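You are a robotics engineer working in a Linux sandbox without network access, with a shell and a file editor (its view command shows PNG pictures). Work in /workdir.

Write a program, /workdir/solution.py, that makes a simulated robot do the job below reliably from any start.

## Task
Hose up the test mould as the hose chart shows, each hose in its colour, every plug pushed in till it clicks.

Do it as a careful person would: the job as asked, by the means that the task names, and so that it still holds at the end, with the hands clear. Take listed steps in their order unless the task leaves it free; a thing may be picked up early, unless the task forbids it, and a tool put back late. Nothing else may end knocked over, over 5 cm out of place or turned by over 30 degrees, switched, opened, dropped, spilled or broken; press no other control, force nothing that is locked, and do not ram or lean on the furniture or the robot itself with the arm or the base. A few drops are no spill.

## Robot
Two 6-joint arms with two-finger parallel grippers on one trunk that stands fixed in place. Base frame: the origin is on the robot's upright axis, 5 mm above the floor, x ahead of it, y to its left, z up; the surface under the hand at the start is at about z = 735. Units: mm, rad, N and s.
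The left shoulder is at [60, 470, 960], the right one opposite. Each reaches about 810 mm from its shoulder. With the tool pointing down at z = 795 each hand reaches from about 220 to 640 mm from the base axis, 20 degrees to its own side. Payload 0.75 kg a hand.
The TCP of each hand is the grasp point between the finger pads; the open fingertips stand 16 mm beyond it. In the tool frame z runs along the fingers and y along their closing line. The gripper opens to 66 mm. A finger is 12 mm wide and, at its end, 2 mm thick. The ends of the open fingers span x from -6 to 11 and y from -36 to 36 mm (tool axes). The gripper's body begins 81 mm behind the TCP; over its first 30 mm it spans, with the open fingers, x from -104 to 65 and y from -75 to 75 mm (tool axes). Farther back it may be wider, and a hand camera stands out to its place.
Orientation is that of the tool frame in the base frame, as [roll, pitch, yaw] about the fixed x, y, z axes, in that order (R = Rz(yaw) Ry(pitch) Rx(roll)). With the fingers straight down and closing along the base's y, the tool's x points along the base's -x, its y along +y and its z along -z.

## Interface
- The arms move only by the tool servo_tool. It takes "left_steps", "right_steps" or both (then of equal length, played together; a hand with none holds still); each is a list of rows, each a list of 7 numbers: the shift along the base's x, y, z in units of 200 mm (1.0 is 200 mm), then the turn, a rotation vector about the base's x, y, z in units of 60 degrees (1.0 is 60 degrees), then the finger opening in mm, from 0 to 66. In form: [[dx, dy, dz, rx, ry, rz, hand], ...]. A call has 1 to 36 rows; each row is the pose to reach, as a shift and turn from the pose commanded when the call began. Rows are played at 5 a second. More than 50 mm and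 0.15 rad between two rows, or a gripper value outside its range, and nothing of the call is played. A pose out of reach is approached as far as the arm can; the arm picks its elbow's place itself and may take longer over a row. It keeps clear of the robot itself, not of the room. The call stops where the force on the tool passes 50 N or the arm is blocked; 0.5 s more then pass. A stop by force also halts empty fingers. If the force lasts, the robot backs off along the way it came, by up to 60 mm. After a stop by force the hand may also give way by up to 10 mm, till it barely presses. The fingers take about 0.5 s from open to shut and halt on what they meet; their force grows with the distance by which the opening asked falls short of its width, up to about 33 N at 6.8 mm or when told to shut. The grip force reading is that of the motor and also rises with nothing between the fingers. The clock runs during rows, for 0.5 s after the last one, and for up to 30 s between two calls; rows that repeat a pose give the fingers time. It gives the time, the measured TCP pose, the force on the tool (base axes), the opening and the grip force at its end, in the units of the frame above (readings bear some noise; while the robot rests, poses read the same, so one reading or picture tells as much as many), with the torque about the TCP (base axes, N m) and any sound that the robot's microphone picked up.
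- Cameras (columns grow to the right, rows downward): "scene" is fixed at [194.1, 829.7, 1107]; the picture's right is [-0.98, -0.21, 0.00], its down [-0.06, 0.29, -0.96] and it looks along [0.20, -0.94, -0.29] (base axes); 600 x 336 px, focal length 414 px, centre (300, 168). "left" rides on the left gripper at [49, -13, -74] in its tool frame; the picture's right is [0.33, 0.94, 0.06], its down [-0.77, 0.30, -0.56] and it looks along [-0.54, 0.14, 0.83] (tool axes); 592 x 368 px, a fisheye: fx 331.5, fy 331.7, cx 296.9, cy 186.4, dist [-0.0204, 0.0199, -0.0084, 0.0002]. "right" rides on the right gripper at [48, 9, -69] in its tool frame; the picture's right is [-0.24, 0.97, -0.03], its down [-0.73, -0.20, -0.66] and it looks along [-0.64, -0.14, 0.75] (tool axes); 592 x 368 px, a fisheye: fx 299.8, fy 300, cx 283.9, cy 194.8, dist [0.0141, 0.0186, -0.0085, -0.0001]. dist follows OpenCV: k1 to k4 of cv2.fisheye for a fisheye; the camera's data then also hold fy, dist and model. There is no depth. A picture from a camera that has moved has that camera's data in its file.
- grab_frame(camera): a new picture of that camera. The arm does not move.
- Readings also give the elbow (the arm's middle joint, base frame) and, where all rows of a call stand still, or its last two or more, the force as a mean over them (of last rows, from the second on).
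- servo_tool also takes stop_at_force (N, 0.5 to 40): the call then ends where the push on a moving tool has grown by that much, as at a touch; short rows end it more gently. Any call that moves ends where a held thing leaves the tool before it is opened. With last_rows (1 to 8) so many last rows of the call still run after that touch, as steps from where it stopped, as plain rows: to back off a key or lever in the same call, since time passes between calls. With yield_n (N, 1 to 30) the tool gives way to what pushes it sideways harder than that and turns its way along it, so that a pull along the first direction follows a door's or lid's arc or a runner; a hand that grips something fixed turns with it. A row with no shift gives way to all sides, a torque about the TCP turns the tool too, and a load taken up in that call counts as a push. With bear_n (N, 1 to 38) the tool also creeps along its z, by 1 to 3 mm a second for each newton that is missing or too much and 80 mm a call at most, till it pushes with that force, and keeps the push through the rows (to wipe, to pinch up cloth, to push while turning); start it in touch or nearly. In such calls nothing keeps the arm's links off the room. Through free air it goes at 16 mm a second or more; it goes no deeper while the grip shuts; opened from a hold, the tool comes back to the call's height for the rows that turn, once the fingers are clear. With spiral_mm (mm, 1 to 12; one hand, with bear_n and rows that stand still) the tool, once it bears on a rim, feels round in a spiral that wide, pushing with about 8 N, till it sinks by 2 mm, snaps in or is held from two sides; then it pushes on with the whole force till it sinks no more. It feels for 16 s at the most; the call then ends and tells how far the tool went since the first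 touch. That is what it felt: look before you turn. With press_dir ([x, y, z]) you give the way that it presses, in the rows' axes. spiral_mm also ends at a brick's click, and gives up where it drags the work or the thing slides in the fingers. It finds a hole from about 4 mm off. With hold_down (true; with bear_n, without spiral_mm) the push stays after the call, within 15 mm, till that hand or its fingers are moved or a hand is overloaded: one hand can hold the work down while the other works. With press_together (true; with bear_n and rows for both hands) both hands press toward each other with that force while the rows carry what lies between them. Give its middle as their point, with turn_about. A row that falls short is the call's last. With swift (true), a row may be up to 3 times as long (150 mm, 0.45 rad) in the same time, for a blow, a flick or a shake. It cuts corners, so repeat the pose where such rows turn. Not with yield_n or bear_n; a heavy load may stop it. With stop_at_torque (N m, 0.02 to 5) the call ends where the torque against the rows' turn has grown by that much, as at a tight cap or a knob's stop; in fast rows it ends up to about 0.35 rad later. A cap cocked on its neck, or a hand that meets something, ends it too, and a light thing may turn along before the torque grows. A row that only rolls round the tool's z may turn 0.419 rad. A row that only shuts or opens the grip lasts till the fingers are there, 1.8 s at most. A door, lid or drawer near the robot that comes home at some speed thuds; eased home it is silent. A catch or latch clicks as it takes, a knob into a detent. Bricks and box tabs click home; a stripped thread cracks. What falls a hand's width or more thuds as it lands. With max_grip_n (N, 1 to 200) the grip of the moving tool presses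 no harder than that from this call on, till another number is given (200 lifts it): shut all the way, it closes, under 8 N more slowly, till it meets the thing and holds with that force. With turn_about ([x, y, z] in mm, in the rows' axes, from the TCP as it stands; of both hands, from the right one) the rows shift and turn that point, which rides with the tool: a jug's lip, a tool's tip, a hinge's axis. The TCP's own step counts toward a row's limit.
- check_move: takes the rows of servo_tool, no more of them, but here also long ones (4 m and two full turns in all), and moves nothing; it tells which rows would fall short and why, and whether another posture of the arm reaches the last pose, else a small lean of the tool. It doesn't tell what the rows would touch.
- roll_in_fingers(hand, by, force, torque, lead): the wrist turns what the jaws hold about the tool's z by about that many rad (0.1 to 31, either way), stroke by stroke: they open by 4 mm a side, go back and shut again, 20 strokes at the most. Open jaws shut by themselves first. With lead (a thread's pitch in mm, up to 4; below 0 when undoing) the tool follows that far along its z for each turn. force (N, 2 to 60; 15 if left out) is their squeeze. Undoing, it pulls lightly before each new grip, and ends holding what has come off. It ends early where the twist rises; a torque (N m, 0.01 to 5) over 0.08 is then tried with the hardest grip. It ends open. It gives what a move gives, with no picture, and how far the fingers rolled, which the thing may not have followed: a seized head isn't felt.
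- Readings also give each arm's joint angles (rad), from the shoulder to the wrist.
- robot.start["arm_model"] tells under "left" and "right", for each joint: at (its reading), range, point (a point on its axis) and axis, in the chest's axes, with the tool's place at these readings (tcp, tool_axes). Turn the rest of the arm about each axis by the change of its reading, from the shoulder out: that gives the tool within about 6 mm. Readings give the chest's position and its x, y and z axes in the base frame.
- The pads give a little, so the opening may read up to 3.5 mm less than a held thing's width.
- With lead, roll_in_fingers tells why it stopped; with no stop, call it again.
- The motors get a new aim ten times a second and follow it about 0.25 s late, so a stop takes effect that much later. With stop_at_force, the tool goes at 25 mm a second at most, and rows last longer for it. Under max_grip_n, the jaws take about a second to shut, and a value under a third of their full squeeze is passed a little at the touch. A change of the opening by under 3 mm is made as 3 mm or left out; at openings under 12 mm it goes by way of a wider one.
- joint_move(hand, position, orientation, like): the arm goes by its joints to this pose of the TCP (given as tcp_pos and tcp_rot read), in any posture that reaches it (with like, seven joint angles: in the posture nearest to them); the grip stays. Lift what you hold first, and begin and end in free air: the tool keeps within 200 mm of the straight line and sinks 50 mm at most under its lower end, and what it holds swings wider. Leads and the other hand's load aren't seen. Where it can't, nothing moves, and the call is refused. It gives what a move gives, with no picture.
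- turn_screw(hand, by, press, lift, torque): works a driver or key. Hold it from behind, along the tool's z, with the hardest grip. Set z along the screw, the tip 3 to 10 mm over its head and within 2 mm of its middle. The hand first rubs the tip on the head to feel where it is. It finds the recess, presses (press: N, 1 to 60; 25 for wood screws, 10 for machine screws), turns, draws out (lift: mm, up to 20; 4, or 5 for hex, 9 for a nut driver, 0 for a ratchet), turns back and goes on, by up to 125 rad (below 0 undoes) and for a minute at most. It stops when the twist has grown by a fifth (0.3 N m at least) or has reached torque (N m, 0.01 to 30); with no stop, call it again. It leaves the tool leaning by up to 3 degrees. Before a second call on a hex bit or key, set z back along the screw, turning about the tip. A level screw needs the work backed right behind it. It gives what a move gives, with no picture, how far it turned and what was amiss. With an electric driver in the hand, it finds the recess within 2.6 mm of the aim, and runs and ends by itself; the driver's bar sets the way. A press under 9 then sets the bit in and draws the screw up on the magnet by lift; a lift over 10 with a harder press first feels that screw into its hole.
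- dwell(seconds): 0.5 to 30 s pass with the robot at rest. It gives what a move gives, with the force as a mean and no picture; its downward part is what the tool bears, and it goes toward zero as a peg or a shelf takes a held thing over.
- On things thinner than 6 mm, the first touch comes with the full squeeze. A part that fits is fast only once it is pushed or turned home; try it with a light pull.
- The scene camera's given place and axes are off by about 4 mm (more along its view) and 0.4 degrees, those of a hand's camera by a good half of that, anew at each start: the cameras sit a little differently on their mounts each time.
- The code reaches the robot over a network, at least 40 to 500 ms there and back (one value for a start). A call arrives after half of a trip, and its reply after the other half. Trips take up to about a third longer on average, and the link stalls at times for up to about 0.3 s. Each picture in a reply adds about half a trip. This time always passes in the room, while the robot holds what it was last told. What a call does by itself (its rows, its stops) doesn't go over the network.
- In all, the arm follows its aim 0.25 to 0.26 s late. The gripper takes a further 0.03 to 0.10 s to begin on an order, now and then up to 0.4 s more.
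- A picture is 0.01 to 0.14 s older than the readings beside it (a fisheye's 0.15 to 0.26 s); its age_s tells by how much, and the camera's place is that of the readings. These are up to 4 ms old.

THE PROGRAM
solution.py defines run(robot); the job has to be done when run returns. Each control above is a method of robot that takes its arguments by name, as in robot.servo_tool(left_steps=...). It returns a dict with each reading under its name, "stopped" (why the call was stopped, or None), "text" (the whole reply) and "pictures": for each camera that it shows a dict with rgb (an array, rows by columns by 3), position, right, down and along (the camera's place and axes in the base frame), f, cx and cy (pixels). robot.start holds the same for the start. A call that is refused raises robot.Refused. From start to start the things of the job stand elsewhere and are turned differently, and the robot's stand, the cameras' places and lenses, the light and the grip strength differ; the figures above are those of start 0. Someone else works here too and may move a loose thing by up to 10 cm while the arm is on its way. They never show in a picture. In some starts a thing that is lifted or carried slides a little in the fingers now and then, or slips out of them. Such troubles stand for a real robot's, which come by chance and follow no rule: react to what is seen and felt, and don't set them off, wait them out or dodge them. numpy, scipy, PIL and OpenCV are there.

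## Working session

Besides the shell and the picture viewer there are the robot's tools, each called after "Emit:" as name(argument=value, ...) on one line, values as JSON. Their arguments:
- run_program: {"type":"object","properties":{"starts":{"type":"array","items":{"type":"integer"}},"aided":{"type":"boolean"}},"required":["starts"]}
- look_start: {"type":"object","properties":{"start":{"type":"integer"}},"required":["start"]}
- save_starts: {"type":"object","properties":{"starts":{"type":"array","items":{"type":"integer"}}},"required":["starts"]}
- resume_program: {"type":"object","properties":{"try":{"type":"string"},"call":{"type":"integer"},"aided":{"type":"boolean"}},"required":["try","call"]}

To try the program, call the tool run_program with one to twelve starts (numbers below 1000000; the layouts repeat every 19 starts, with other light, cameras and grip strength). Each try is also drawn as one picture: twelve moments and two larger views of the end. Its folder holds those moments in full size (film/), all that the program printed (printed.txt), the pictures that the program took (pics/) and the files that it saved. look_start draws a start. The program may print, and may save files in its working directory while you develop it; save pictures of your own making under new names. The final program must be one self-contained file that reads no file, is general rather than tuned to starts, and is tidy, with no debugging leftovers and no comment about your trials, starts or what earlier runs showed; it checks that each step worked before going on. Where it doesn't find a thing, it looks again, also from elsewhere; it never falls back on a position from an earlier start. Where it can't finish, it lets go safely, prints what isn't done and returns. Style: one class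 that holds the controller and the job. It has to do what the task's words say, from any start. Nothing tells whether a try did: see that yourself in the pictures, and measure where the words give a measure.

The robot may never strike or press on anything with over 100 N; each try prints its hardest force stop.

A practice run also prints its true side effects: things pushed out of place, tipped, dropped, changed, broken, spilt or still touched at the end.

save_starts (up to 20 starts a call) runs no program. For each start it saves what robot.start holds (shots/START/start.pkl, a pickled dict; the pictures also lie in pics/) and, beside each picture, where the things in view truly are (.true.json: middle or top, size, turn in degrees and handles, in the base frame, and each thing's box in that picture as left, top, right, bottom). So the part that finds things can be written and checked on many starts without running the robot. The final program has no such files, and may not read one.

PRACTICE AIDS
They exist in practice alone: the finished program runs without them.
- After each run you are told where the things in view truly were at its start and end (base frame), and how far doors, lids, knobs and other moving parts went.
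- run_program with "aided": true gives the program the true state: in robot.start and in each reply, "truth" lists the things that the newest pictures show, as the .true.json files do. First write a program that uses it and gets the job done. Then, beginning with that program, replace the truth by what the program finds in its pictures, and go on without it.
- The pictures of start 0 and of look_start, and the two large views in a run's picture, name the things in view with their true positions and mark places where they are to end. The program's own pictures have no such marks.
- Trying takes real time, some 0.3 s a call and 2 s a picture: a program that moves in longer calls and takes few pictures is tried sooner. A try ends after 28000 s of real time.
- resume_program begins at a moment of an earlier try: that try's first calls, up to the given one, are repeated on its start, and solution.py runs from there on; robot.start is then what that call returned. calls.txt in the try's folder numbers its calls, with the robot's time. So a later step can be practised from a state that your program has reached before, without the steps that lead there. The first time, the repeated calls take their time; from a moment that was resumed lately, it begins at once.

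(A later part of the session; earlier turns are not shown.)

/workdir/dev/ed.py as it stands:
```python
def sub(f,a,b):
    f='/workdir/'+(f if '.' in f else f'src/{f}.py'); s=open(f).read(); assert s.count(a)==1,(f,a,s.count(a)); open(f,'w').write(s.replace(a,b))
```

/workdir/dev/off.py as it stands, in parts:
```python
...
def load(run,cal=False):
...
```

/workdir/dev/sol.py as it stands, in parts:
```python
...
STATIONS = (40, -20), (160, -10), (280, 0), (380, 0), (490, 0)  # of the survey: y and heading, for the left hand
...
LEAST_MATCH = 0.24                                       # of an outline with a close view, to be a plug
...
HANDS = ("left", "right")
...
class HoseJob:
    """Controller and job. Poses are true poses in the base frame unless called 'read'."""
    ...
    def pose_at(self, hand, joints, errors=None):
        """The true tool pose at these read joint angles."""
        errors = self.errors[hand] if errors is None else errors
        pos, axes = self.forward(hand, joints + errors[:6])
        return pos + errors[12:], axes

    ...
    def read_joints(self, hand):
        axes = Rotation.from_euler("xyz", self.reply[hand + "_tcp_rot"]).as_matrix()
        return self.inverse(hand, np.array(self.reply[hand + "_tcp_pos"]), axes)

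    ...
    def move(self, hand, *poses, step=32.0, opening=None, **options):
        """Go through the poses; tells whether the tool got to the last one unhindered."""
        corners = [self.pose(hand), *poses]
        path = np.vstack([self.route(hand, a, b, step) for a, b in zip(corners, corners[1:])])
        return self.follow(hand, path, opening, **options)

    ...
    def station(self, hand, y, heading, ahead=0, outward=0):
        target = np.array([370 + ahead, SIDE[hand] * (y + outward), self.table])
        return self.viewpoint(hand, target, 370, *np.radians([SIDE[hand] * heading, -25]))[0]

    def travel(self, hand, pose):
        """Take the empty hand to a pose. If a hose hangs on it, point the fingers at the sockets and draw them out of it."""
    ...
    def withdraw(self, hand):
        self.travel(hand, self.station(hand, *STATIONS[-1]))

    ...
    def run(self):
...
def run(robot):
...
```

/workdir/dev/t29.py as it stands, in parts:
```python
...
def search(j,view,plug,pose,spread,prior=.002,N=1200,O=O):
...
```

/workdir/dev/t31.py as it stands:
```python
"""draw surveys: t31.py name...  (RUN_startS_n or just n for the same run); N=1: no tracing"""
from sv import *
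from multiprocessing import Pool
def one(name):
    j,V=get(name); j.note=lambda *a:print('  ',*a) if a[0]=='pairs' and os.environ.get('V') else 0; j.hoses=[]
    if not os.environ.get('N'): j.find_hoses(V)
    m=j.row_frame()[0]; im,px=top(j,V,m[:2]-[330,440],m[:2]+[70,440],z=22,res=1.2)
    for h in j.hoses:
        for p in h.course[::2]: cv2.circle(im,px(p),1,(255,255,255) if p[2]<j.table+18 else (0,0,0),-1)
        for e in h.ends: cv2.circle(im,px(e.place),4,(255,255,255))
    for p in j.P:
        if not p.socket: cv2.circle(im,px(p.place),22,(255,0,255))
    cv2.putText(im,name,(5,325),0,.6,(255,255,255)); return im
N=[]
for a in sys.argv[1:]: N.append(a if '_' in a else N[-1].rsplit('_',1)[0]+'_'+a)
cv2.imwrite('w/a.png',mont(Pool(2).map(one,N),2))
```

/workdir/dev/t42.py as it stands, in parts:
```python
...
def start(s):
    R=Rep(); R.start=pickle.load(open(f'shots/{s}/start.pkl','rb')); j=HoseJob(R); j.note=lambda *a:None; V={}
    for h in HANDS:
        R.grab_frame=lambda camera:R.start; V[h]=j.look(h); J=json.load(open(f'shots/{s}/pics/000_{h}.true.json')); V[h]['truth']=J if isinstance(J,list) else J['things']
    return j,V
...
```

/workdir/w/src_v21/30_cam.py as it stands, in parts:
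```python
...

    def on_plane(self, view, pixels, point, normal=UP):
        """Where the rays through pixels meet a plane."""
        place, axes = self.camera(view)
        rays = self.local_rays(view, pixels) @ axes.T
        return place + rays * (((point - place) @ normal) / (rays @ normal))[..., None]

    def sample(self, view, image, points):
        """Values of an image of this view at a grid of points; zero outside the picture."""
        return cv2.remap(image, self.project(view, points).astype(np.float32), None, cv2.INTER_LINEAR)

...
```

View /workdir/w/a.png

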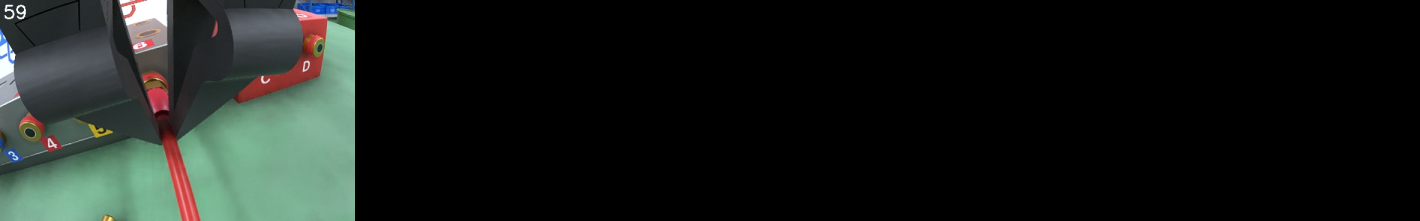

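```bash
cd /workdir && grep -h "sight" runs/02[01]_*/log.txt | sed 's/\[ */[/g' | awk '{print $(NF-2), $(NF-1), $NF}' | tr -d ']' | awk '$1<-13 || $1>8' | sort -n | tr '\n' ';'; echo; grep -n "sight.* -29" -B3 -A14 runs/021_start51/log.txt | cut -c1-170
```

```text
-29. 10 0.44;-17. 12 0.54;15. 38 0.51;
9-[84 168] plan [('3', 'l', 30, 1.3, 2.74), ('2', 'r', 25, 1.0, 2.74), ('B', 'l', 15, 0.0, 2.75), ('5', 'r', 15, 0.0, 2.98), ('D', 'r', 15, 0.0, 3.77), ('A', 'l', 15, 0.0
10-[84 168] STEP 3 left 30 [475.  76. 756.] 2
11-[85 187] VIEW hover
12:[86 187] sight [2. 0. 1.] [  2. -29.] 10 0.44
13-[88 192] trim [-2.5  1.5 -1.2] [-0.1  0.3 -0.1] [ 3.5 13.  10.   2.   2.   4. ]
14-[89 194] trim [ 2.1 -0.9  0.8] [ 0.1 -0.1 -0.1] [ 3.5 13.   4.   2.   2.   4. ]
15-[90 195] trim [ 0.6 -1.1 -1.3] [-0.2 -0.1  0. ] [ 3.5 14.3  5.3  2.   2.   4. ]
16-[91 196] trim [-0.4  0.6  1.4] [-0.  -0.  -0.1] [ 3.5 14.3  5.3  2.   2.   4. ]
17-[93 200] down [ 1.4 -1.8 -0.7] [-6.  6.  4.] 30 side 0 0
18-[94 202] grip 16.1 0.917 [4.9 0.  8.4] 30.0
19-[97 217] VIEW bore [4.89, 0.0, 8.43] 0.5241 0
20-[98 217] inspect 15.9 [-6.1 -0.6 15. ] [  0.9 -28.5] 0.54
21-[98 217] put down [427.  -2. 765.]
22-[121 258] done [] {'A': 0.0, 'B': 0.0, '1': 0.0, '2': 0.0, '3': 0.0, '4': 0.0, '5': 0.0, '6': 0.0, 'C': 0.0, 'D': 0.0}
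23-[121 258] pairs margin 10.1 [(4.5, ('', array([431.,  -3., 755.]), -13, 1.08), ('', array([453., 118., 755.]), -3, 1.05)), (4.1, ('', array([551., 405., 756.]), 11, 1.
24-[121 258] pairs margin 10.3 [(3.0, ('', array([ 402., -214.,  753.]), -39, 1.16), ('', array([472., -89., 757.]), -25, 1.2))]
25-[121 258] pairs margin 10.1 [(7.3, ('', array([351., -87., 754.]), -14, 1.11), ('', array([362., -58., 755.]), -39, 1.06)), (4.4, ('', array([ 380., -370.,  753.]), 8,
26-[121 258] plan [('B', 'l', 15, 0.0, 2.72), ('1', 'l', 25, 0.2, 3.01), ('3', 'r', 20, 1.1, 3.12), ('2', 'r', 25, 1.0, 3.35), ('5', 'r', 15, 0.0, 3.59), ('A', 'l', 15, 0
```

```bash
cd /workdir && python3 - <<'EOF'
import sys; sys.path.insert(0,'dev')
from ed import sub
sub('80_handle','''            plug = replace(plug, place=np.r_[plug.place[:2], self.table + radius], tilt=plug.tilt * (abs(plug.tilt) > 0.1))
''','''            tilt = np.clip(plug.tilt, -0.2, 0.2) * (abs(plug.tilt) > 0.1)
            plug = replace(plug, place=np.r_[plug.place[:2], self.table + radius], tilt=tilt)
''')
sub('90_job','''    def run(self):
        try:
''','''    def run(self):
        home = {hand: self.read_joints(hand) for hand in HANDS}
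        try:
''')
sub('90_job','''            self.withdraw(hand)
        for link, colour''','''            self.withdraw(hand)
        for hand in HANDS:
            self.travel(hand, self.pose_at(hand, home[hand]))
        for link, colour''')
EOF
cat dev/build.py; grep -n '"hue"' src/* dev/*.py | cut -c1-120; python3 - <<'EOF'
import pickle,glob
import numpy as np
P=[]
for f in glob.glob('/workdir/shots/*/start.pkl'):
    d=pickle.load(open(f,'rb')); P.append(np.r_[d['left_tcp_pos'],d['right_tcp_pos']])
P=np.array(P); print(len(P),P.min(0),P.max(0))
EOF
```

```text
import sys,glob,re
mode=sys.argv[1] if len(sys.argv)>1 else 'dev'
src=''.join(open(f).read() for f in sorted(glob.glob('/workdir/src/*.py')))
dev=src+open('/workdir/dev/devtail.py').read()
open('/workdir/dev/sol.py','w').write(dev)
if mode=='final':
    out=''.join(l for l in src.splitlines(True) if not l.rstrip().endswith('#D')).rstrip()+'\n\n\ndef run(robot):\n    HoseJob(robot).run()\n'
elif mode=='dev':
    out=dev+(open(sys.argv[2]).read() if len(sys.argv)>2 else '')
if mode!='lib': open('/workdir/solution.py','w').write(out)
src/50_row.py:16:            view["hue"] = hue = (hue + 60) % 360 - 60
dev/sol.py:540:            view["hue"] = hue = (hue + 60) % 360 - 60
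59 [ 260.4   32.8  968.6  264.6 -370.6  967.8] [ 424.8  348.2 1113.2  414.4  -20.8 1115.7]
```

```bash
cd /workdir && python3 - <<'EOF'
import sys; sys.path.insert(0,'dev')
from ed import sub
sub('90_job','''        home = {hand: self.read_joints(hand) for hand in HANDS}
''','')
sub('90_job','''            self.travel(hand, self.pose_at(hand, home[hand]))
''','''            self.move(hand, self.station(hand, *STATIONS[1]))
''')
sub('50_row','view["hue"] = hue = (hue','hue = (hue')
EOF
python3 dev/build.py dev; python3 -m py_compile solution.py; python3 - <<'EOF'
import sys; sys.path.insert(0,'/workdir/dev')
import pickle, numpy as np, sol, types
d=pickle.load(open('/workdir/shots/1000/start.pkl','rb'))
j=sol.HoseJob(types.SimpleNamespace(start=d))
for h in sol.HANDS: p,a=j.station(h,*sol.STATIONS[1]); print(p.round(), a.round(2))
EOF
```

```text
[ 340.  124. 1017.] [[-0.89  0.17 -0.42]
 [ 0.16  0.98  0.07]
 [ 0.42  0.   -0.91]]
[ 355. -126. 1024.] [[-0.91 -0.03 -0.42]
 [-0.03  1.   -0.01]
 [ 0.42  0.   -0.91]]
```

Emit:
run_program(starts=[29,43,46,68,75,66], aided=true)

```text
start 29: the program ran to its end; ended at 1375 s after 643 calls; force stops 0; side effects: none; picture: runs/023_start29/film.png
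truly, at the start (base frame, mm): blue water hose middle [332.0, 235.0, 751.0]; blue hose plug middle [457.0, 250.0, 754.0], turned -106.0 degrees; blue hose plug middle [433.0, 167.0, 754.0], turned -98.0 degrees; blue water hose middle [354.0, -20.0, 753.0]; blue hose plug middle [445.0, 67.0, 754.0], turned -68.0 degrees; blue hose plug middle [479.0, -23.0, 755.0], turned -68.0 degrees; yellow water hose middle [349.0, -72.0, 763.0]; yellow hose plug middle [480.0, -72.0, 756.0], turned -115.0 degrees; yellow hose plug middle [416.0, -187.0, 755.0], turned -127.0 degrees; red water hose middle [344.0, -131.0, 754.0]; red hose plug middle [464.0, -159.0, 755.0], turned -128.0 degrees; red hose plug middle [409.0, -242.0, 754.0], turned -128.0 degrees; red water hose middle [310.0, -484.0, 751.0]; red hose plug middle [416.0, -401.0, 754.0], turned -77.0 degrees; red hose plug middle [432.0, -549.0, 754.0], turned -97.0 degrees
truly, at the end (base frame, mm): blue water hose middle [432.0, 92.0, 778.0]; blue hose plug middle [558.0, 146.0, 792.0], turned -102.0 degrees; blue hose plug middle [526.0, -7.0, 792.0], turned -103.0 degrees; blue water hose middle [420.0, 6.0, 777.0]; blue hose plug middle [547.0, 90.0, 792.0], turned -100.0 degrees; blue hose plug middle [503.0, -105.0, 792.0], turned -104.0 degrees; yellow water hose middle [388.0, -105.0, 784.0]; yellow hose plug middle [515.0, -57.0, 792.0], turned -101.0 degrees; yellow hose plug middle [482.0, -205.0, 792.0], turned -103.0 degrees; red water hose middle [366.0, -232.0, 774.0]; red hose plug middle [492.0, -156.0, 792.0], turned -101.0 degrees; red water hose middle [345.0, -306.0, 776.0]; red hose plug middle [471.0, -254.0, 792.0], turned -102.0 degrees; red hose plug middle [438.0, -407.0, 792.0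], turned -102.0 degrees

start 43: the program ran to its end; ended at 1418 s after 621 calls; force stops 0; side effects: none; picture: runs/023_start43/film.png
truly, at the start (base frame, mm): blue water hose middle [415.0, 283.0, 743.0]; blue hose plug middle [504.0, 390.0, 746.0], turned -61.0 degrees; blue hose plug middle [541.0, 251.0, 746.0], turned -77.0 degrees; blue water hose middle [375.0, 37.0, 742.0]; blue hose plug middle [478.0, 107.0, 746.0], turned -77.0 degrees; blue hose plug middle [500.0, 10.0, 746.0], turned -77.0 degrees; yellow water hose middle [324.0, -122.0, 743.0]; yellow hose plug middle [392.0, -22.0, 746.0], turned -64.0 degrees; yellow hose plug middle [451.0, -100.0, 746.0], turned -58.0 degrees; red water hose middle [296.0, -245.0, 743.0]; red hose plug middle [405.0, -181.0, 746.0], turned -81.0 degrees; red hose plug middle [412.0, -261.0, 746.0], turned -69.0 degrees; red water hose middle [286.0, -382.0, 743.0]; red hose plug middle [403.0, -323.0, 746.0], turned -89.0 degrees; red hose plug middle [400.0, -424.0, 746.0], turned -79.0 degrees
truly, at the end (base frame, mm): blue water hose middle [407.0, 49.0, 768.0]; blue hose plug middle [519.0, 146.0, 783.0], turned -93.0 degrees; blue hose plug middle [511.0, -55.0, 783.0], turned -94.0 degrees; blue water hose middle [407.0, 132.0, 767.0]; blue hose plug middle [522.0, 202.0, 783.0], turned -92.0 degrees; blue hose plug middle [515.0, 45.0, 783.0], turned -93.0 degrees; yellow water hose middle [398.0, -77.0, 764.0]; yellow hose plug middle [512.0, -6.0, 783.0], turned -92.0 degrees; yellow hose plug middle [506.0, -155.0, 783.0], turned -93.0 degrees; red water hose middle [396.0, -201.0, 769.0]; red hose plug middle [508.0, -106.0, 783.0], turned -91.0 degrees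; red water hose middle [388.0, -278.0, 772.0]; red hose plug middle [504.0, -205.0, 783.0], turned -92.0 degrees; red hose plug middle [496.0, -363.0, 784.0], turned -93.0 degrees

start 46: the program ran to its end; ended at 1294 s after 622 calls; force stops 0; side effects: none; picture: runs/023_start46/film.png
truly, at the start (base frame, mm): blue water hose middle [338.0, 325.0, 745.0]; blue hose plug middle [428.0, 249.0, 745.0], turned -152.0 degrees; blue hose plug middle [381.0, 217.0, 745.0], turned -138.0 degrees; blue water hose middle [406.0, 246.0, 741.0]; blue hose plug middle [524.0, 279.0, 744.0], turned -98.0 degrees; blue hose plug middle [514.0, 183.0, 744.0], turned -98.0 degrees; yellow water hose middle [430.0, 112.0, 741.0]; yellow hose plug middle [522.0, 12.0, 744.0], turned -162.0 degrees; yellow hose plug middle [369.0, -10.0, 744.0], turned 177.0 degrees; red water hose middle [295.0, -212.0, 741.0]; red hose plug middle [388.0, -128.0, 744.0], turned -72.0 degrees; red hose plug middle [420.0, -230.0, 744.0], turned -75.0 degrees; red water hose middle [407.0, -385.0, 741.0]; red hose plug middle [524.0, -349.0, 744.0], turned -95.0 degrees; red hose plug middle [517.0, -433.0, 744.0], turned -90.0 degrees
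truly, at the end (base frame, mm): blue water hose middle [449.0, 211.0, 764.0]; blue hose plug middle [545.0, 112.0, 778.0], turned -98.0 degrees; blue water hose middle [442.0, 139.0, 762.0]; blue hose plug middle [530.0, 21.0, 779.0], turned -101.0 degrees; yellow water hose middle [417.0, 14.0, 759.0]; yellow hose plug middle [537.0, 66.0, 778.0], turned -99.0 degrees; yellow hose plug middle [516.0, -71.0, 778.0], turned -99.0 degrees; red water hose middle [404.0, -110.0, 764.0]; red hose plug middle [523.0, -26.0, 779.0], turned -97.0 degrees; red hose plug middle [492.0, -228.0, 779.0], turned -100.0 degrees; red water hose middle [388.0, -181.0, 764.0]; red hose plug middle [509.0, -117.0, 779.0], turned -98.0 degrees; red hose plug middle [483.0, -280.0, 779.0], turned -99.0 degrees

start 68: the program ran to its end; ended at 1831 s after 876 calls; force stops 3, the hardest at 50 N; side effects: none; picture: runs/023_start68/film.png
truly, at the start (base frame, mm): blue water hose middle [461.0, 336.0, 739.0]; blue hose plug middle [577.0, 333.0, 742.0], turned -113.0 degrees; blue hose plug middle [568.0, 291.0, 742.0], turned -91.0 degrees; blue water hose middle [269.0, 52.0, 739.0]; blue hose plug middle [390.0, 37.0, 742.0], turned -121.0 degrees; blue hose plug middle [349.0, -44.0, 742.0], turned -117.0 degrees; yellow water hose middle [357.0, -138.0, 742.0]; yellow hose plug middle [438.0, -46.0, 743.0], turned -67.0 degrees; yellow hose plug middle [482.0, -135.0, 742.0], turned -67.0 degrees; red water hose middle [283.0, -255.0, 742.0]; red hose plug middle [375.0, -167.0, 742.0], turned -65.0 degrees; red hose plug middle [408.0, -266.0, 743.0], turned -70.0 degrees; red water hose middle [351.0, -305.0, 740.0]; red hose plug middle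 [462.0, -232.0, 742.0], turned -81.0 degrees; red hose plug middle [467.0, -376.0, 742.0], turned -102.0 degrees
truly, at the end (base frame, mm): blue water hose middle [428.0, 129.0, 766.0]; blue hose plug middle [541.0, 209.0, 777.0], turned -90.0 degrees; blue hose plug middle [538.0, 47.0, 778.0], turned -92.0 degrees; blue water hose middle [431.0, 60.0, 767.0]; blue hose plug middle [540.0, 155.0, 778.0], turned -89.0 degrees; blue hose plug middle [537.0, -48.0, 778.0], turned -94.0 degrees; yellow water hose middle [443.0, -78.0, 793.0]; yellow hose plug middle [538.0, -1.0, 777.0], turned -89.0 degrees; yellow hose plug middle [536.0, -145.0, 778.0], turned -92.0 degrees; red water hose middle [428.0, -197.0, 763.0]; red hose plug middle [535.0, -97.0, 778.0], turned -90.0 degrees; red hose plug middle [534.0, -301.0, 778.0], turned -92.0 degrees; red water hose middle [424.0, -272.0, 759.0]; red hose plug middle [535.0, -193.0, 777.0], turned -90.0 degrees; red hose plug middle [534.0, -354.0, 778.0], turned -92.0 degrees

start 75: the program ran to its end; ended at 1465 s after 652 calls; force stops 0; side effects: none; picture: runs/023_start75/film.png
truly, at the start (base frame, mm): blue water hose middle [339.0, 298.0, 751.0]; blue hose plug middle [414.0, 401.0, 754.0], turned -60.0 degrees; blue hose plug middle [469.0, 302.0, 754.0], turned -65.0 degrees; blue water hose middle [284.0, 90.0, 753.0]; blue hose plug middle [388.0, 159.0, 754.0], turned -80.0 degrees; blue hose plug middle [408.0, 63.0, 754.0], turned -79.0 degrees; yellow water hose middle [282.0, 66.0, 754.0]; yellow hose plug middle [390.0, 133.0, 754.0], turned -81.0 degrees; yellow hose plug middle [402.0, 38.0, 755.0], turned -79.0 degrees; red water hose middle [318.0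, -28.0, 751.0]; red hose plug middle [451.0, -1.0, 754.0], turned -115.0 degrees; red hose plug middle [404.0, -105.0, 754.0], turned -122.0 degrees; red water hose middle [353.0, -247.0, 751.0]; red hose plug middle [453.0, -172.0, 754.0], turned -78.0 degrees; red hose plug middle [478.0, -271.0, 754.0], turned -78.0 degrees
truly, at the end (base frame, mm): blue water hose middle [395.0, 272.0, 772.0]; blue hose plug middle [501.0, 357.0, 791.0], turned -86.0 degrees; blue hose plug middle [511.0, 201.0, 791.0], turned -87.0 degrees; blue water hose middle [402.0, 195.0, 779.0]; blue hose plug middle [505.0, 301.0, 791.0], turned -86.0 degrees; blue hose plug middle [516.0, 100.0, 792.0], turned -88.0 degrees; yellow water hose middle [406.0, 67.0, 776.0]; yellow hose plug middle [513.0, 150.0, 792.0], turned -86.0 degrees; yellow hose plug middle [521.0, 0.0, 791.0], turned -88.0 degrees; red water hose middle [421.0, -71.0, 772.0]; red hose plug middle [519.0, 50.0, 792.0], turned -86.0 degrees; red hose plug middle [529.0, -151.0, 791.0], turned -88.0 degrees; red water hose middle [417.0, -135.0, 776.0]; red hose plug middle [524.0, -51.0, 791.0], turned -86.0 degrees; red hose plug middle [533.0, -208.0, 792.0], turned -88.0 degrees

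start 66: the program ran to its end; ended at 1468 s after 695 calls; force stops 1, the hardest at 54 N; side effects: none; picture: runs/023_start66/film.png
truly, at the start (base frame, mm): blue water hose middle [313.0, 287.0, 751.0]; blue hose plug middle [426.0, 254.0, 755.0], turned -126.0 degrees; blue hose plug middle [405.0, 223.0, 755.0], turned -103.0 degrees; blue water hose middle [401.0, 237.0, 756.0]; blue hose plug middle [516.0, 260.0, 755.0], turned -97.0 degrees; blue hose plug middle [503.0, 161.0, 755.0], turned -96.0 degrees; yellow water hose middle [351.0, 13.0, 751.0]; yellow hose plug middle [459.0, 88.0, 755.0], turned -73.0 degrees; yellow hose plug middle [472.0, -26.0, 755.0], turned -85.0 degrees; red water hose middle [281.0, -245.0, 751.0]; red hose plug middle [325.0, -111.0, 755.0], turned -42.0 degrees; red hose plug middle [423.0, -255.0, 755.0], turned -70.0 degrees; red water hose middle [356.0, -391.0, 751.0]; red hose plug middle [490.0, -344.0, 755.0], turned -95.0 degrees; red hose plug middle [436.0, -507.0, 755.0], turned -121.0 degrees
truly, at the end (base frame, mm): blue water hose middle [420.0, 128.0, 781.0]; blue hose plug middle [543.0, 211.0, 791.0], turned -97.0 degrees; blue hose plug middle [511.0, 12.0, 792.0], turned -101.0 degrees; blue water hose middle [433.0, 215.0, 778.0]; blue hose plug middle [551.0, 266.0, 791.0], turned -98.0 degrees; blue hose plug middle [526.0, 109.0, 791.0], turned -99.0 degrees; yellow water hose middle [398.0, 4.0, 771.0]; yellow hose plug middle [497.0, -86.0, 791.0], turned -100.0 degrees; red water hose middle [383.0, -120.0, 777.0]; red hose plug middle [505.0, -38.0, 791.0], turned -98.0 degrees; red hose plug middle [473.0, -238.0, 791.0], turned -100.0 degrees; red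 water hose middle [367.0, -198.0, 777.0]; red hose plug middle [489.0, -136.0, 791.0], turned -98.0 degrees
```

```bash
cd /workdir; python3 dev/lg.py 023 | cut -c1-420; grep -c BEHIND runs/023_*/log.txt
```

```text
== 023_start29
  ok 84:3/19 132:B/23
180 AGAIN 
  ok 200:1/23 247:A/19 294:C/23
342 AGAIN 
362 SHIFT 4 R [462 -52 758] [407 -74 758] | down [2.3 0.5 4.9] [-4 -6 10] 20 side 0 30 | hose grip 6.1 | hose drag [-60 -104 0] | !STOP374
  ok 396:2/19 443:5/23 493:4/19 541:6/19 590:D/19
643 END 123456ABCD
== 023_start43
  ok 84:A/23 134:1/19 182:5/23 228:2/23
276  4 R 15 [397 -187 750] 9 | sight [-1 -0 2] [-0 -3] 9 0.51 | down [-0 0.5 -0.7] [-8 -5 12] 30 side 0 0 | grip 16.5 0.952 [3.7 0 8.3] 15.3 | in 16.5 [3.7 0.2 -2.1] [-0 -0.8] 0.53 | pushed False 12 [3.5 -2.5 1] | in 16.5 [-0.1 -0.1 0.2] [0.2 -0.5] 0.53 | pushed True 19 [15.9 0.7 0.6]
  ok 334:C/23 384:6/23 434:D/23
483 SHIFT 3 L [535 244 751] [435 222 752] | down [0.6 0.5 -2.1] [0 -1 2] 26 side 0 5 | hose grip 6.0 | hose drag [-85 31 0]
514  3 L 35 [453 265 752] 7 | sight [3 -1 -1] [0 -0] 8 0.51 | down [-1.2 -0 -0.8] [-13 5 15] 30 side 0 0 | grip 16.5 0.952 [3.2 0 9.1] 35.4 | in 16.5 [3.7 -0 -0.5] [0.7 -2] 0.4 | pushed False 12 [1.9 2.8 -0.8] | in 16.5 [0.5 0.1 0.2] [0.6 -0.7] 0.44 | pushed True 19 [15.3 -1.9 0.9]
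  ok 570:B/15
621 END 123456ABCD
== 023_start46
  ok 84:5/19 132:2/15 181:4/19 225:C/19 270:3/19
316 SHIFT 6 R [510 -349 741] [462 -345 744] | down [-1.5 -0 -0.5] [-8 -4 10] 26 side 0 0 | hose grip 6.1 | hose drag [-92 77 0]
  ok 345:6/19 391:D/19 438:B/19
487 SHIFT A L [455 159 744] [397 246 744] | down [-0.1 -0.9 1.1] [1 0 17] 26 side 0 0 | hose grip 6.5 | hose drag [21 118 0]
  ok 517:A/23 566:1/27
622 END 123456ABCD
== 023_start66
84  5 R 25 [456 -29 755] 5 | sight [-2 1 2] [0 -2] 9 0.64 | down [-0.5 1.7 0.1] [-6 -7 7] 30 side 0 0 | grip 16.2 0.939 [3.7 0 9.1] 25.4 | in 16.2 [4 0.4 -1] [-0.6 -0.3] 0.55 | pushed False 12 [2.9 -3.2 -4.4] | in 16.2 [0.2 -0.1 -0.1] [-0.5 -0.1] 0.53 | pushed False 12 [3.2 -4.5 -3.5] | in 16.2 [0.2 -0.1 0.3] [-0.4 -0.8] 0.53 | pushed True 19 [15.4 1.2 -1.8]
  ok 157:2/19 206:3/19 254:4/23
303 AGAIN 
  ok 323:C/19
369 SHIFT 6 R [473 -344 756] [442 -341 756] | down [0.4 1.3 -2.6] [0 -0 5] 26 side 0 0 | hose grip 6.1 | hose drag [-92 77 0]
  ok 399:6/19 444:D/19 490:B/19
535 AGAIN 
555 SHIFT A L [399 154 756] [393 127 756] | down [1.9 -2 -0.5] [-1 0 7] 26 side 0 0 | hose grip 5.6 | hose drag [-90 0 0] | !50N567
  ok 587:A/23 640:1/19
695 END 123456ABCD
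== 023_start68
84  2 R 25 [426 -49 745] 23 | sight [-0 -1 -1] [0 -1] 11 0.67 | down [-2.6 1.8 1.6] [-11 -12 14] 30 side 0 0 | grip 16.2 0.913 [4.5 0 10.4] 25.5 | in 16.0 [5.9 1 1.3] [-2.6 -1.9] 0.6 | in 16.0 [0.4 -0.5 0.2] [-1.8 -0.8] 0.59 | pushed False 12 [3.4 -0.8 -3.9] | in 15.7 [-0.2 -0.3 0.3] [-1.1 -0.5] 0.58 | pushed False 12 [3.3 -3.6 0] | in 15.7 [-0.2 0.1 -0.2] [-1.1 0.5] 0.56 | !blk135 | pushed True 23 [15.2 2.4 -2.1]
158 AGAIN 
  ok 178:5/23 228:6/23 278:D/19 326:B/23 373:3/19
423  1 L 20 [554 292 740] -1 | sight [-1 -0 2] [1 -2] 8 0.54 | down [0.4 -1.5 -0.8] [-8 2 7] 30 side 0 0 | grip 15.8 0.913 [4.1 0 7.9] 20.3 | in 15.8 [2.1 0.3 -1.6] [0.3 -0.4] 0.53 | pushed False 12 [0.9 5.5 0.4] | in 15.8 [0.1 0.1 -0.1] [0.2 0] 0.54 | pushed False 12 [0.9 -1.3 -1.6] | in 15.8 [-0 0 0] [0.1 -0] 0.54 | pushed True 19 [13.4 -0.7 -2]
  ok 493:A/19
542  C R 10 [431 -204 743] 43 | sight [-0 -1 3] [1 -5] 12 0.47 | down [3.6 2 1.5] [-6 -5 9] 30 side -25 -25 | grip 16.7 0.913 [7.3 0 8.9] 10.6 | in 16.6 [7.7 -3 12.2] [3.2 -9.5] 0.29 | in 16.6 [18.8 -10.3 -1.5] [14.9 2] 0.56 | in 16.6 [0 -0.3 0.1] [15.4 -0] 0.59 | pushed False 12 [5.8 -0.2 -1.8] | in 16.6 [0.5 0.5 0] [14.4 -0.6] 0.61 | !50N590 | pushed False 39 [6.3 0.7 -2.4] | in 16.6 [-0.2 0.1 3.1] [14 -4.5] 0.61 |
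  ok 704:C/19
753  4 R 15 [369 -110 745] 56 | sight [0 -0 1] [-1 -5] 13 0.39 | down [2.1 0.2 1.3] [-8 -8 14] 30 side -40 15 | grip 19.1 0.913 [5.2 0 9.9] 15.4
784 AGAIN 
804  4 R 15 [365 -122 743] 77 | sight [7 13 2] [-5 -2] 11 0.46 | down [-0.7 1.2 1.5] [-6 -8 14] 30 side 20 -30 | grip 16.4 0.913 [4.8 0 10.2] 15.0 | in 15.7 [-1.4 -0.1 -1] [-0.1 4.1] 0.49 | !blk833 | pushed False 27 [8.8 1.2 -2.5] | in 15.7 [0.3 -0 1.1] [-0.5 -1.8] 0.57 | pushed True 19 [12.8 1.8 0.4]
876 END 123456ABCD
== 023_start75
  ok 84:1/19 132:A/12 176:6/23 223:D/19 272:B/19 318:3/19
366 AGAIN 
  ok 386:4/19
435 AGAIN 
  ok 455:C/19
503 AGAIN 
  ok 523:5/15
571  2 L 15 [411 156 754] 46 | sight [-2 -1 3] [1 -4] 11 0.53 | down [0.1 -1.4 1.2] [-3 3 10] 30 side 0 0 | grip 16.6 0.96 [2.4 0 10.1] 15.0 | in 16.6 [3 0.5 0.7] [-0.1 -2.6] 0.48 | pushed False 12 [1 -0.4 -1.5] | in 16.6 [0.4 0 0.2] [-0.1 -1.1] 0.5 | pushed False 12 [1.1 -2 -1.3] | in 16.6 [-0.1 0.1 -0] [-0.2 0.2] 0.5 | pushed True 23 [14.3 -0.6 -1.3]
652 END 123456ABCD
runs/023_start29/log.txt:0
runs/023_start43/log.txt:0
runs/023_start46/log.txt:0
runs/023_start66/log.txt:0
runs/023_start68/log.txt:0
runs/023_start75/log.txt:0
```

```bash
cd /workdir && python3 dev/lg.py 023_start68 | grep "^542" | cut -c420-1800; grep -n ">>" runs/023_start{66,68,29}/log.txt | grep -v snap | cut -c1-230; python3 dev/sv.py 023_start68 023_start66 >/dev/null 2>&1; ls w/sv | grep 023 | tr '\n' ' '
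```

```text
| !50N611 | pushed False 39 [6.3 0.3 -2.8] | in 16.4 [-0.2 0.7 0.1] [12.9 0.6] 0.6 | pushed False 39 [6.7 -1.4 -2.8] | in 16.4 [-0.3 0.2 0.8] [12.7 -0.5] 0.65 | !50N651 | pushed False 39 [5.8 2.3 -3.5] | in 16.4 [0.3 0.2 2.4] [12.2 -4.6] 0.61 | pushed False 12 [3.8 -1.2 -0.7] | in 16.4 [-0.4 -0.3 1.9] [12.7 -1.6] 0.63 | pushed False 12 [1.6 1.4 -4] | put down [455 -299 751]
runs/023_start66/log.txt:300:[567]   >> ['stopped in row 8 (left hand): the force on the tool passed its limit at 54 N (the readings are from after the stop); the commanded pose is now the measured one']
runs/023_start68/log.txt:363:[590]   >> ['stopped in row 6 (right hand): the force on the tool passed its limit at 50 N (the readings are from after the stop); the commanded pose is now the measured one']
runs/023_start68/log.txt:386:[611]   >> ['stopped in row 6 (right hand): the force on the tool passed its limit at 50 N (the readings are from after the stop); the commanded pose is now the measured one']
runs/023_start68/log.txt:429:[651]   >> ['stopped in row 3 (right hand): the force on the tool passed its limit at 50 N (the readings are from after the stop); the commanded pose is now the measured one']
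runs/023_start68/log.txt:537:[833]   >> ['stopped in row 3 (right hand): the arm was blocked; the commanded pose is now the measured one']
runs/023_start29/log.txt:182:[374]   >> ["stopped in row 7 (right hand): the force on the tool changed by as much as was asked; the commanded pose now lies on the row's line, as far along as the tool got"]
023_start66_137.pkl 023_start66_186.pkl 023_start66_234.pkl 023_start66_283.pkl 023_start66_349.pkl 023_start66_379.pkl 023_start66_424.pkl 023_start66_470.pkl 023_start66_515.pkl 023_start66_567.pkl 023_start66_620.pkl 023_start66_64.pkl 023_start66_671.pkl 023_start68_138.pkl 023_start68_208.pkl 023_start68_258.pkl 023_start68_306.pkl 023_start68_353.pkl 023_start68_403.pkl 023_start68_473.pkl 023_start68_522.pkl 023_start68_64.pkl 023_start68_684.pkl 023_start68_733.pkl 023_start68_764.pkl 023_start68_852.pkl 
```

```bash
cd /workdir && N=1 python3 dev/t31.py 023_start68_64 306 522 684 733 852 >/dev/null 2>&1; sed -n 292,302p runs/023_start66/log.txt | cut -c1-200; sed -n 560,570p runs/023_start66/calls.txt | cut -c1-200; sed -n 325,365p runs/023_start68/log.txt | cut -c1-150
```

```text
[555 1172] SHIFT A left [399. 154. 756.] [393. 127. 756.]
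[558 1186] trim [-0.3  1.9  0.8] [-0.1  0.   0. ] [ 3.9 13.   4.1  2.   2.   4. ]
[559 1188] trim [-0.2  1.4 -1.2] [0.2 0.3 0. ] [ 4.6 13.   4.2  2.   2.   4. ]
[560 1190] trim [ 1.9 -0.8  0.5] [ 0.2 -0.3  0.4] [ 4.6 13.8  4.2  2.   2.   4. ]
[561 1191] trim [-0.4 -1.8  0.5] [-0.5 -0.1 -0.2] [ 4.6 13.8  4.   2.   2.   4. ]
[563 1195] down [ 1.9 -2.  -0.5] [-1.  0.  7.] 26 side 0 0
[564 1197] hose grip 5.6
[564 1197] hose drag [-90.   0.   0.]
[567]   >> ['stopped in row 8 (left hand): the force on the tool passed its limit at 54 N (the readings are from after the stop); the commanded pose is now the measured one']
[587 1245] done [('B3', 12.1), ('25', 14.7), ('4C', 8.6), ('6D', 8.9)] {'A': 0.0, 'B': 0.99, '1': 0.0, '2': 1.0, '3': 1.0, '4': 1.0, '5': 0.96, '6': 1.0, 'C': 1.0, 'D': 1.0}
[587 1245] pairs margin 9.1 [(13.0, ('', array([432., 175., 758.]), 58, 0.87), ('', array([477., 156., 762.]), 84, 0.93))]
560 1189.5 s servo_tool
561 1191.1 s servo_tool
562 1192.6 s servo_tool
563 1195.2 s servo_tool
564 1197.4 s servo_tool
565 1203.2 s servo_tool
566 1209.2 s servo_tool
567 1211.5 s servo_tool
568 1216.9 s servo_tool
569 1217.1 s grab_frame
570 1219.8 s servo_tool
[556 1203] VIEW bore [7.33, 0.0, 8.9] 0.1854 2
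[557 1203] inspect 16.6 [ 7.7 -3.  12.2] [ 3.2 -9.5] 0.29
[557 1203] inspect 16.6 [ 18.8 -10.3  -1.5] [14.9  2. ] 0.56
[558 1206] VIEW bore [-12.09, -2.56, 12.78] 0.2196 2
[559 1206] inspect 16.6 [ 0.  -0.3  0.1] [15.4 -0. ] 0.59
[559 1206] bore [-0.  -0.2  0. ] 0.88
[559 1206] aim [-0.92  0.24]
[560 1209]   step -16 [-17.5   0.8  -2. ] [-6. -2.  1.]
[561 1211]   step -9 [-8.3 -1.  -0.1] [-6. -2.  3.]
[562 1213]   step -4 [-4.1  1.  -0.3] [-7. -2.  1.]
[563 1215]   step 0 [ 0.3 -0.2 -0.2] [-7. -3.  2.]
[564 1216]   step 2 [0.8 0.2 0.3] [-6. -2.  2.]
[565 1218]   step 4 [ 3.1  0.2 -1. ] [-7. -3.  0.]
[566 1220]   lean 3 [ 4.9 -0.1 -1.3] [0.3 0.5 0.1] [-7. -1.  1.] 16.6
[567 1222]   lean 6 [ 5.6 -0.3 -1.4] [0.2 0.5 0.1] [-12.  -2.   2.] 16.6
[568 1224]   lean 9 [ 5.7 -0.3 -1.6] [0.1 0.6 0.2] [-20.  -4.   4.] 16.6
[569 1226]   lean 12 [ 5.8 -0.2 -1.8] [0.  0.8 0.2] [-20.  -3.   4.] 16.6
[569 1226] pushed False 12 [ 5.8 -0.2 -1.8]
[572 1233] VIEW bore [-12.11, -2.58, 12.7] 0.219 2
[573 1233] inspect 16.6 [0.5 0.5 0. ] [14.4 -0.6] 0.61
[573 1233] bore [-0.  -0.5  0. ] 0.88
[573 1233] aim [-1.52 -1.36]
[574 1236]   step -16 [-18.8   0.6   0.7] [-6. -2.  1.]
[575 1238]   step -9 [-8.2  1.4 -1. ] [-7. -2.  2.]
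[576 1239]   step -4 [-4.2  0.3  0.4] [-7. -3.  2.]
[577 1241]   step 0 [ 0.2 -0.3 -0.6] [-7. -2.  1.]
[578 1243]   step 2 [ 1.6 -0.2 -0.1] [-6. -2.  1.]
[579 1244]   step 4 [3.1 0.5 0. ] [-7. -3.  2.]
[580 1246]   lean 3 [ 5.   0.4 -0.1] [-0.2  0.2 -0.1] [-8. -1.  1.] 16.6
[581 1248]   lean 6 [ 5.9  0.6 -0.1] [-0.2  0.3 -0.1] [-9. -1.  2.] 16.6
[582 1250]   lean 9 [ 6.1  0.6 -0.3] [-0.2  0.3  0.2] [-20.  -4.   6.] 16.6
[583 1252]   lean 12 [ 6.1  0.7 -0.6] [-0.3  0.5  0.2] [-20.  -2.   4.] 16.6
[584 1254]   lean 15 [ 6.1  0.7 -0.7] [-0.3  0.6  0.2] [-20.  -2.   3.] 16.6
[585 1256]   lean 19 [ 6.3  0.6 -1. ] [-0.4  0.6  0.2] [-29.  -3.   4.] 16.6
[586 1258]   lean 23 [ 6.5  0.7 -1.2] [-0.5  0.7  0.3] [-37.  -6.   5.] 16.6
[587 1260]   lean 27 [ 6.4  0.7 -1.5] [-0.5  0.7  0.3] [-40.  -6.   4.] 16.6
[588 1262]   lean 31 [ 6.8  0.9 -1.8] [-0.5  0.7  0.5] [-42.  -4.   5.] 16.6
[589 1264]   lean 35 [ 6.9  0.9 -2. ] [-0.6  0.7  0.6] [-44.  -3.   5.] 16.6
[590]   >> ['stopped in row 6 (right hand): the force on the tool passed its limit at 50 N (the readings are from after the stop); the commanded pose 
[590 1266]   lean 39 [ 6.3  0.7 -2.4] [-0.7  1.   0.8] [-1. -1.  3.] 16.6
[590 1266] pushed False 39 [ 6.3  0.7 -2.4]
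```

View /workdir/w/a.png

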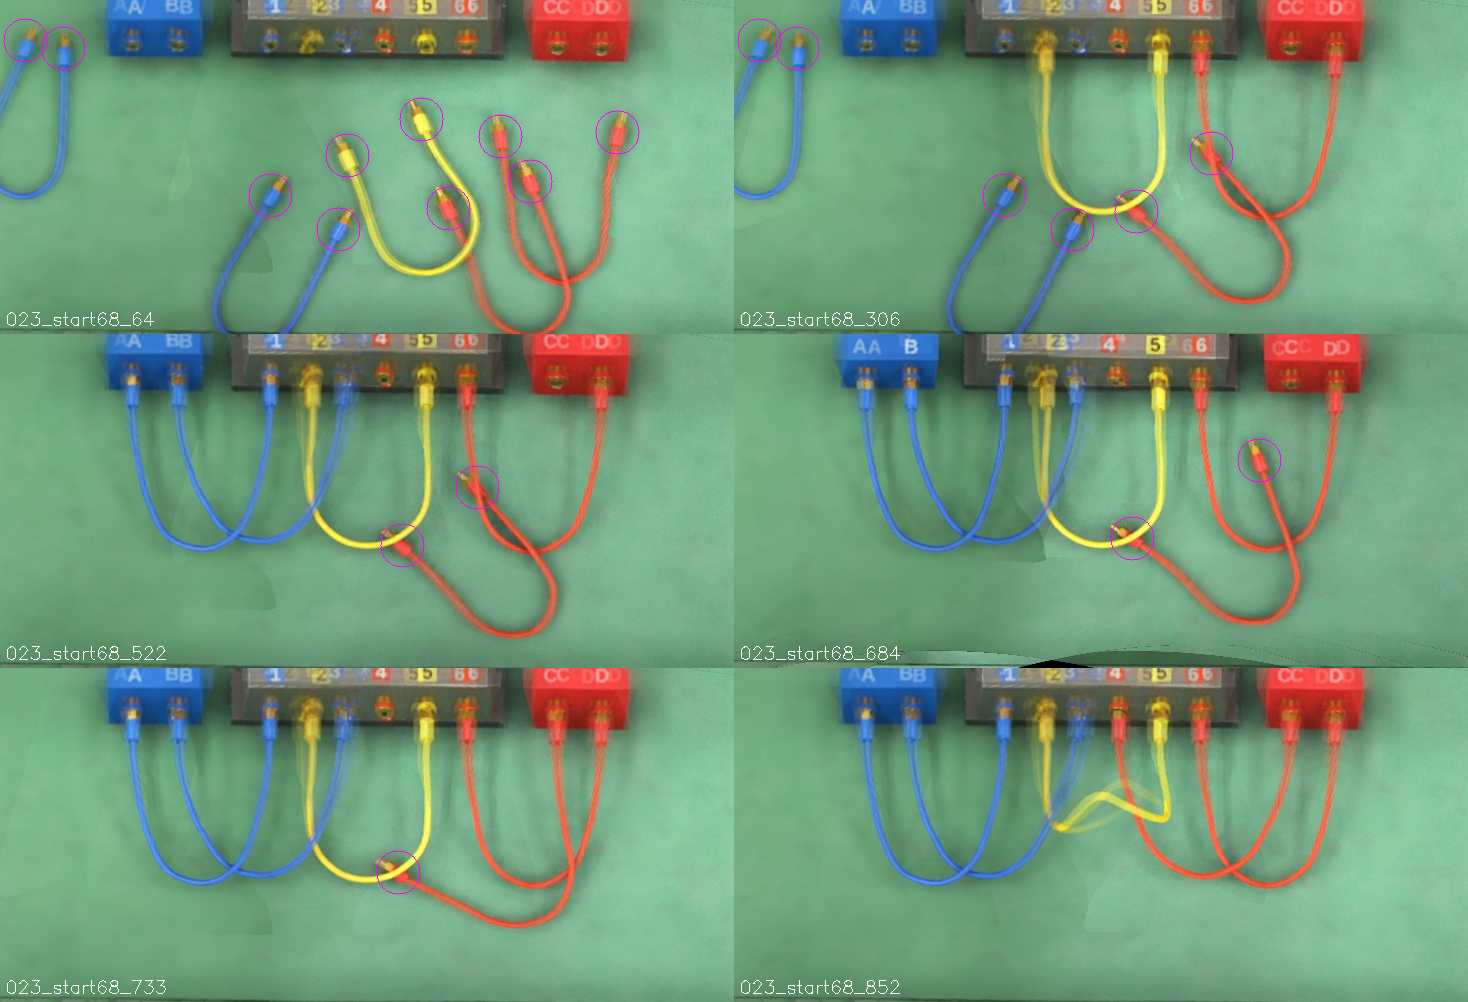

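```bash
cd /workdir && python3 - <<'EOF'
import sys; sys.path.insert(0,'dev')
from ed import sub
sub('80_handle','''            if seen.score > LEAST_MATCH + 0.08:
                return seen
        return seen if seen.score > LEAST_MATCH else None
''','''            if seen.score > LEAST_MATCH + 0.08:
                break
        return seen if seen.score > LEAST_MATCH and abs(seen.heading - np.pi) < MOST_SKEW else None
''')
sub('00_head','CARRY_HEIGHT =','MOST_SKEW = np.radians(8)                                # of a plug between the pads, to go in without jamming\nCARRY_HEIGHT =')
sub('00_head','31, 35, 39','31, 35')
EOF
grep -h "inspect" runs/02[0-3]_*/log.txt | sed 's/\[ */[/g' | awk '{print $(NF-2)}' | tr -d '[' | awk '{a=$1<0?-$1:$1; print int(a)}' | sort -n | uniq -c | tr '\n' ';'; python3 dev/build.py final; python3 -m pyflakes solution.py 2>&1 | head; python3 - <<'EOF'
import ast,re,collections
s=open('/workdir/solution.py').read(); t=ast.parse(s)
names=[n.name for n in ast.walk(t) if isinstance(n,(ast.FunctionDef,ast.ClassDef))]
names+=[x.id for n in t.body if isinstance(n,ast.Assign) for tg in n.targets for x in ast.walk(tg) if isinstance(x,ast.Name)]
names+=[a.asname or a.name for n in t.body if isinstance(n,(ast.Import,ast.ImportFrom)) for a in n.names]
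names+=set(re.findall(r'self\.(\w+)',s))
print('unused',[n for n in set(names) if len(re.findall(r'\b'+n+r'\b',s))<2])
for f in ast.walk(t):
    if isinstance(f,ast.FunctionDef):
        st={x.id for x in ast.walk(f) if isinstance(x,ast.Name) and isinstance(x.ctx,ast.Store)}|{a.arg for a in f.args.args}
        ld={x.id for x in ast.walk(f) if isinstance(x,ast.Name) and isinstance(x.ctx,ast.Load)}
        if st-ld-{'_','self'}: print(f.name, st-ld-{'_','self'})
L=s.splitlines(); print(len(L), max(map(len,L)), sum(len(l)>130 for l in L))
for i,l in enumerate(L):
    if l.strip().startswith('# ---') and (L[i-1].strip() or not L[i-2].strip()): print('spacing',i,l)
print([l for l in L if re.search(r'note|keep\(|#D|open\(|start \d|trial',l)])
EOF
```

```text
    178 0;     79 1;     20 2;      4 3;      1 4;      1 5;      4 12;      2 14;
python3.13: No module named pyflakes
unused ['on_plane', '__init__']
1354 145 21
spacing 681     # ---------------------------------------------------------------- plugs
spacing 863     # ---------------------------------------------------------------- planning
[]
```

```bash
cd /workdir && python3 - <<'EOF'
import re
s=open('src/30_cam.py').read()
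a=s.index('    def on_plane'); b=s.index('    def sample')
blk=s[a:b]; open('src/30_cam.py','w').write(s[:a]+s[b:])
d=open('dev/devtail.py').read()
if 'def on_plane' not in d: open('dev/devtail.py','w').write('\n'+blk+d)
import glob
fs=sorted(glob.glob('src/*.py'))
for f in fs:
    t=open(f).read().strip('\n')
    open(f,'w').write(t+'\n\n')
EOF
python3 dev/build.py final; python3 -m py_compile solution.py; awk 'length>128 {print FILENAME":"FNR": "$0}' src/*.py | grep -v '#D$'
```

```text
src/00_head.py:108:         rows += [[x, radius * y, radius * z, 0.7 * np.copysign(z, x), y, 0.7 * z, brass] for z, y, _ in level(np.radians(angles))]
src/00_head.py:109:     rows += [[20.8, side * y, z, 0.5, side * out, 0.5, 1] for side in (-1, 1) for y, z, out in ((3.2, 8, 0), (5.4, 6.6, 0.7), (7.5, 2.9, 0.7))]
src/20_motion.py:68:             play = np.clip(self.play[hand] + [0.25, 0.25, 0.25, 0, 0, 0] * short * reversed_, 0.4 * JOINT_PLAY, 1.8 * JOINT_PLAY)
src/50_row.py:29:             pixels, weight = (cv2.resize(np.float32(a), grid.shape[1::-1]) for a in (self.project(view, coarse), sharp ** favour))
src/60_plugs.py:15:         score = sleeve * brass * (1 - 0.4 * cover(YELLOW, [30], [9])) * (1 - 0.6 * (colour == YELLOW) * cover(YELLOW, [41], [1, 4]))
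src/60_plugs.py:29:         inside, outside = (self.sample(view, view["tones"], places[:, None] + (self.scale * OUTLINE[:, :3] + g * OUTLINE[:, 3:6]) @ frames)
src/60_plugs.py:41:             scores = np.mean([self.match_outline(v, plug.colour, pos + places @ axes.T, ways @ axes.T, gap) for v in views], axis=0)
src/60_plugs.py:62:         return np.mean([self.sample(view, self.colours(view), sleeve[None])[..., plug.colour] for view in self.sharpest(views, plug)])
src/60_plugs.py:70:         scores = np.mean([self.match_outline(v, spot.colour, places, np.tile(spot.axis, (len(places), 1)), 3) for v in views], axis=0)
src/65_hoses.py:37:             cells = ((np.dstack([places / [3, 3, 8], headings / 0.12]) / coarse[..., None]).round() @ [1e1, 1e4, 1e7, 1e10] + coarse).flat[order]
src/65_hoses.py:60:             for hose in self.trace(plug, [other for other in plugs if other is not plug and not (plug.socket and other.socket)]):
src/65_hoses.py:72:         lead = next((total(choice) for choice, pairs in zip(choices, pairings) if pairs != pairings[0]), np.inf) - total(choices[0])
src/70_plan.py:5:         points = [[x, side * (opening / 2 + y), z] for side in (-1, 1) for z, back, front, thick in np.linspace(*FINGER_SHAPE, 9)
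src/70_plan.py:13:         return 1.5 * ramp(room, 0.3, 0.05) + 20 * ramp(room, 0.05, -0.03) + 20 * ramp(self.hand_clearance(pos, axes, opening), 5, -1)
src/70_plan.py:57:         return self.hindrance(place[None], points)[0] + self.entangles(place, socket, points) * (2.2 if self.is_raised(points) else 0.6)
src/70_plan.py:72:         off_fingers, off_nipple = np.maximum(abs(along + 2) - 8, abs(left) - 17), np.maximum(abs(along - 17) - 17, abs(left) - 7)
src/70_plan.py:75:         clear = np.minimum(self.hand_clearance(places - axes @ HOLD, axes, 30), self.clearance(places + NIPPLE_END * plug.axis) - 4)
src/70_plan.py:85:         return (3 * self.hindrance(spots, self.obstacles(step.hose, step.plug.place)) + [4 * self.is_penned(step, spot) for spot in spots]
src/70_plan.py:105:             hold = replace(step.plug, place=np.r_[course[n, :2], self.table + PLUG_RADIUS], heading=np.arctan2(y, x) + flip, tilt=0.0)
src/70_plan.py:116:         cost += self.hindrance(pos + shifts / 2, raised) + self.hindrance(pos + shifts, raised) + 3 * ramp(shifts @ step.plug.axis, -15, 30)
src/70_plan.py:148:         way = self.sockets[first] + np.outer(offsets, side) - np.outer(np.interp(offsets, REST_SPAN, [50, 100]), level(self.heading))
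src/70_plan.py:168:                     added[key] += self.trouble(way[-1], second, points) + snag * np.interp(pushed, [-80, -20, 20, 80], [0.5, 0, 0, 1.2])
src/70_plan.py:174:         links = [[link for link, name in CHART.items() if name == COLOURS[hose.ends[0].colour] and self.filled & set(link) == hose.sockets]
src/80_handle.py:112:             self.lean(hand, self.joints_for(hand, pos + frame @ gone + ahead, axes) + slack + self.give(hand, tip, force * ahead))
src/80_handle.py:152:         return self.carry(hand, self.above(hand, back, at_axes), self.above(hand, pos - 50 * ahead, axes), (pos - 42 * ahead, axes))
src/90_job.py:32:         views = [self.look_at(hand, middle + side * along * left, distance, *np.radians([side * swing, pitch, side * roll]) + [heading, 0, 0])
src/90_job.py:34:         views += [self.look_at(hand, np.array([400, side * y, self.table]), 260, *np.radians([-20 * side, -15])) for y in (380, 190, 0)]
src/90_job.py:57:         return np.median(counts) > 20 and any(self.find_sockets(views, *guess) for guess in (self.find_blocks(views), row) if guess)
```

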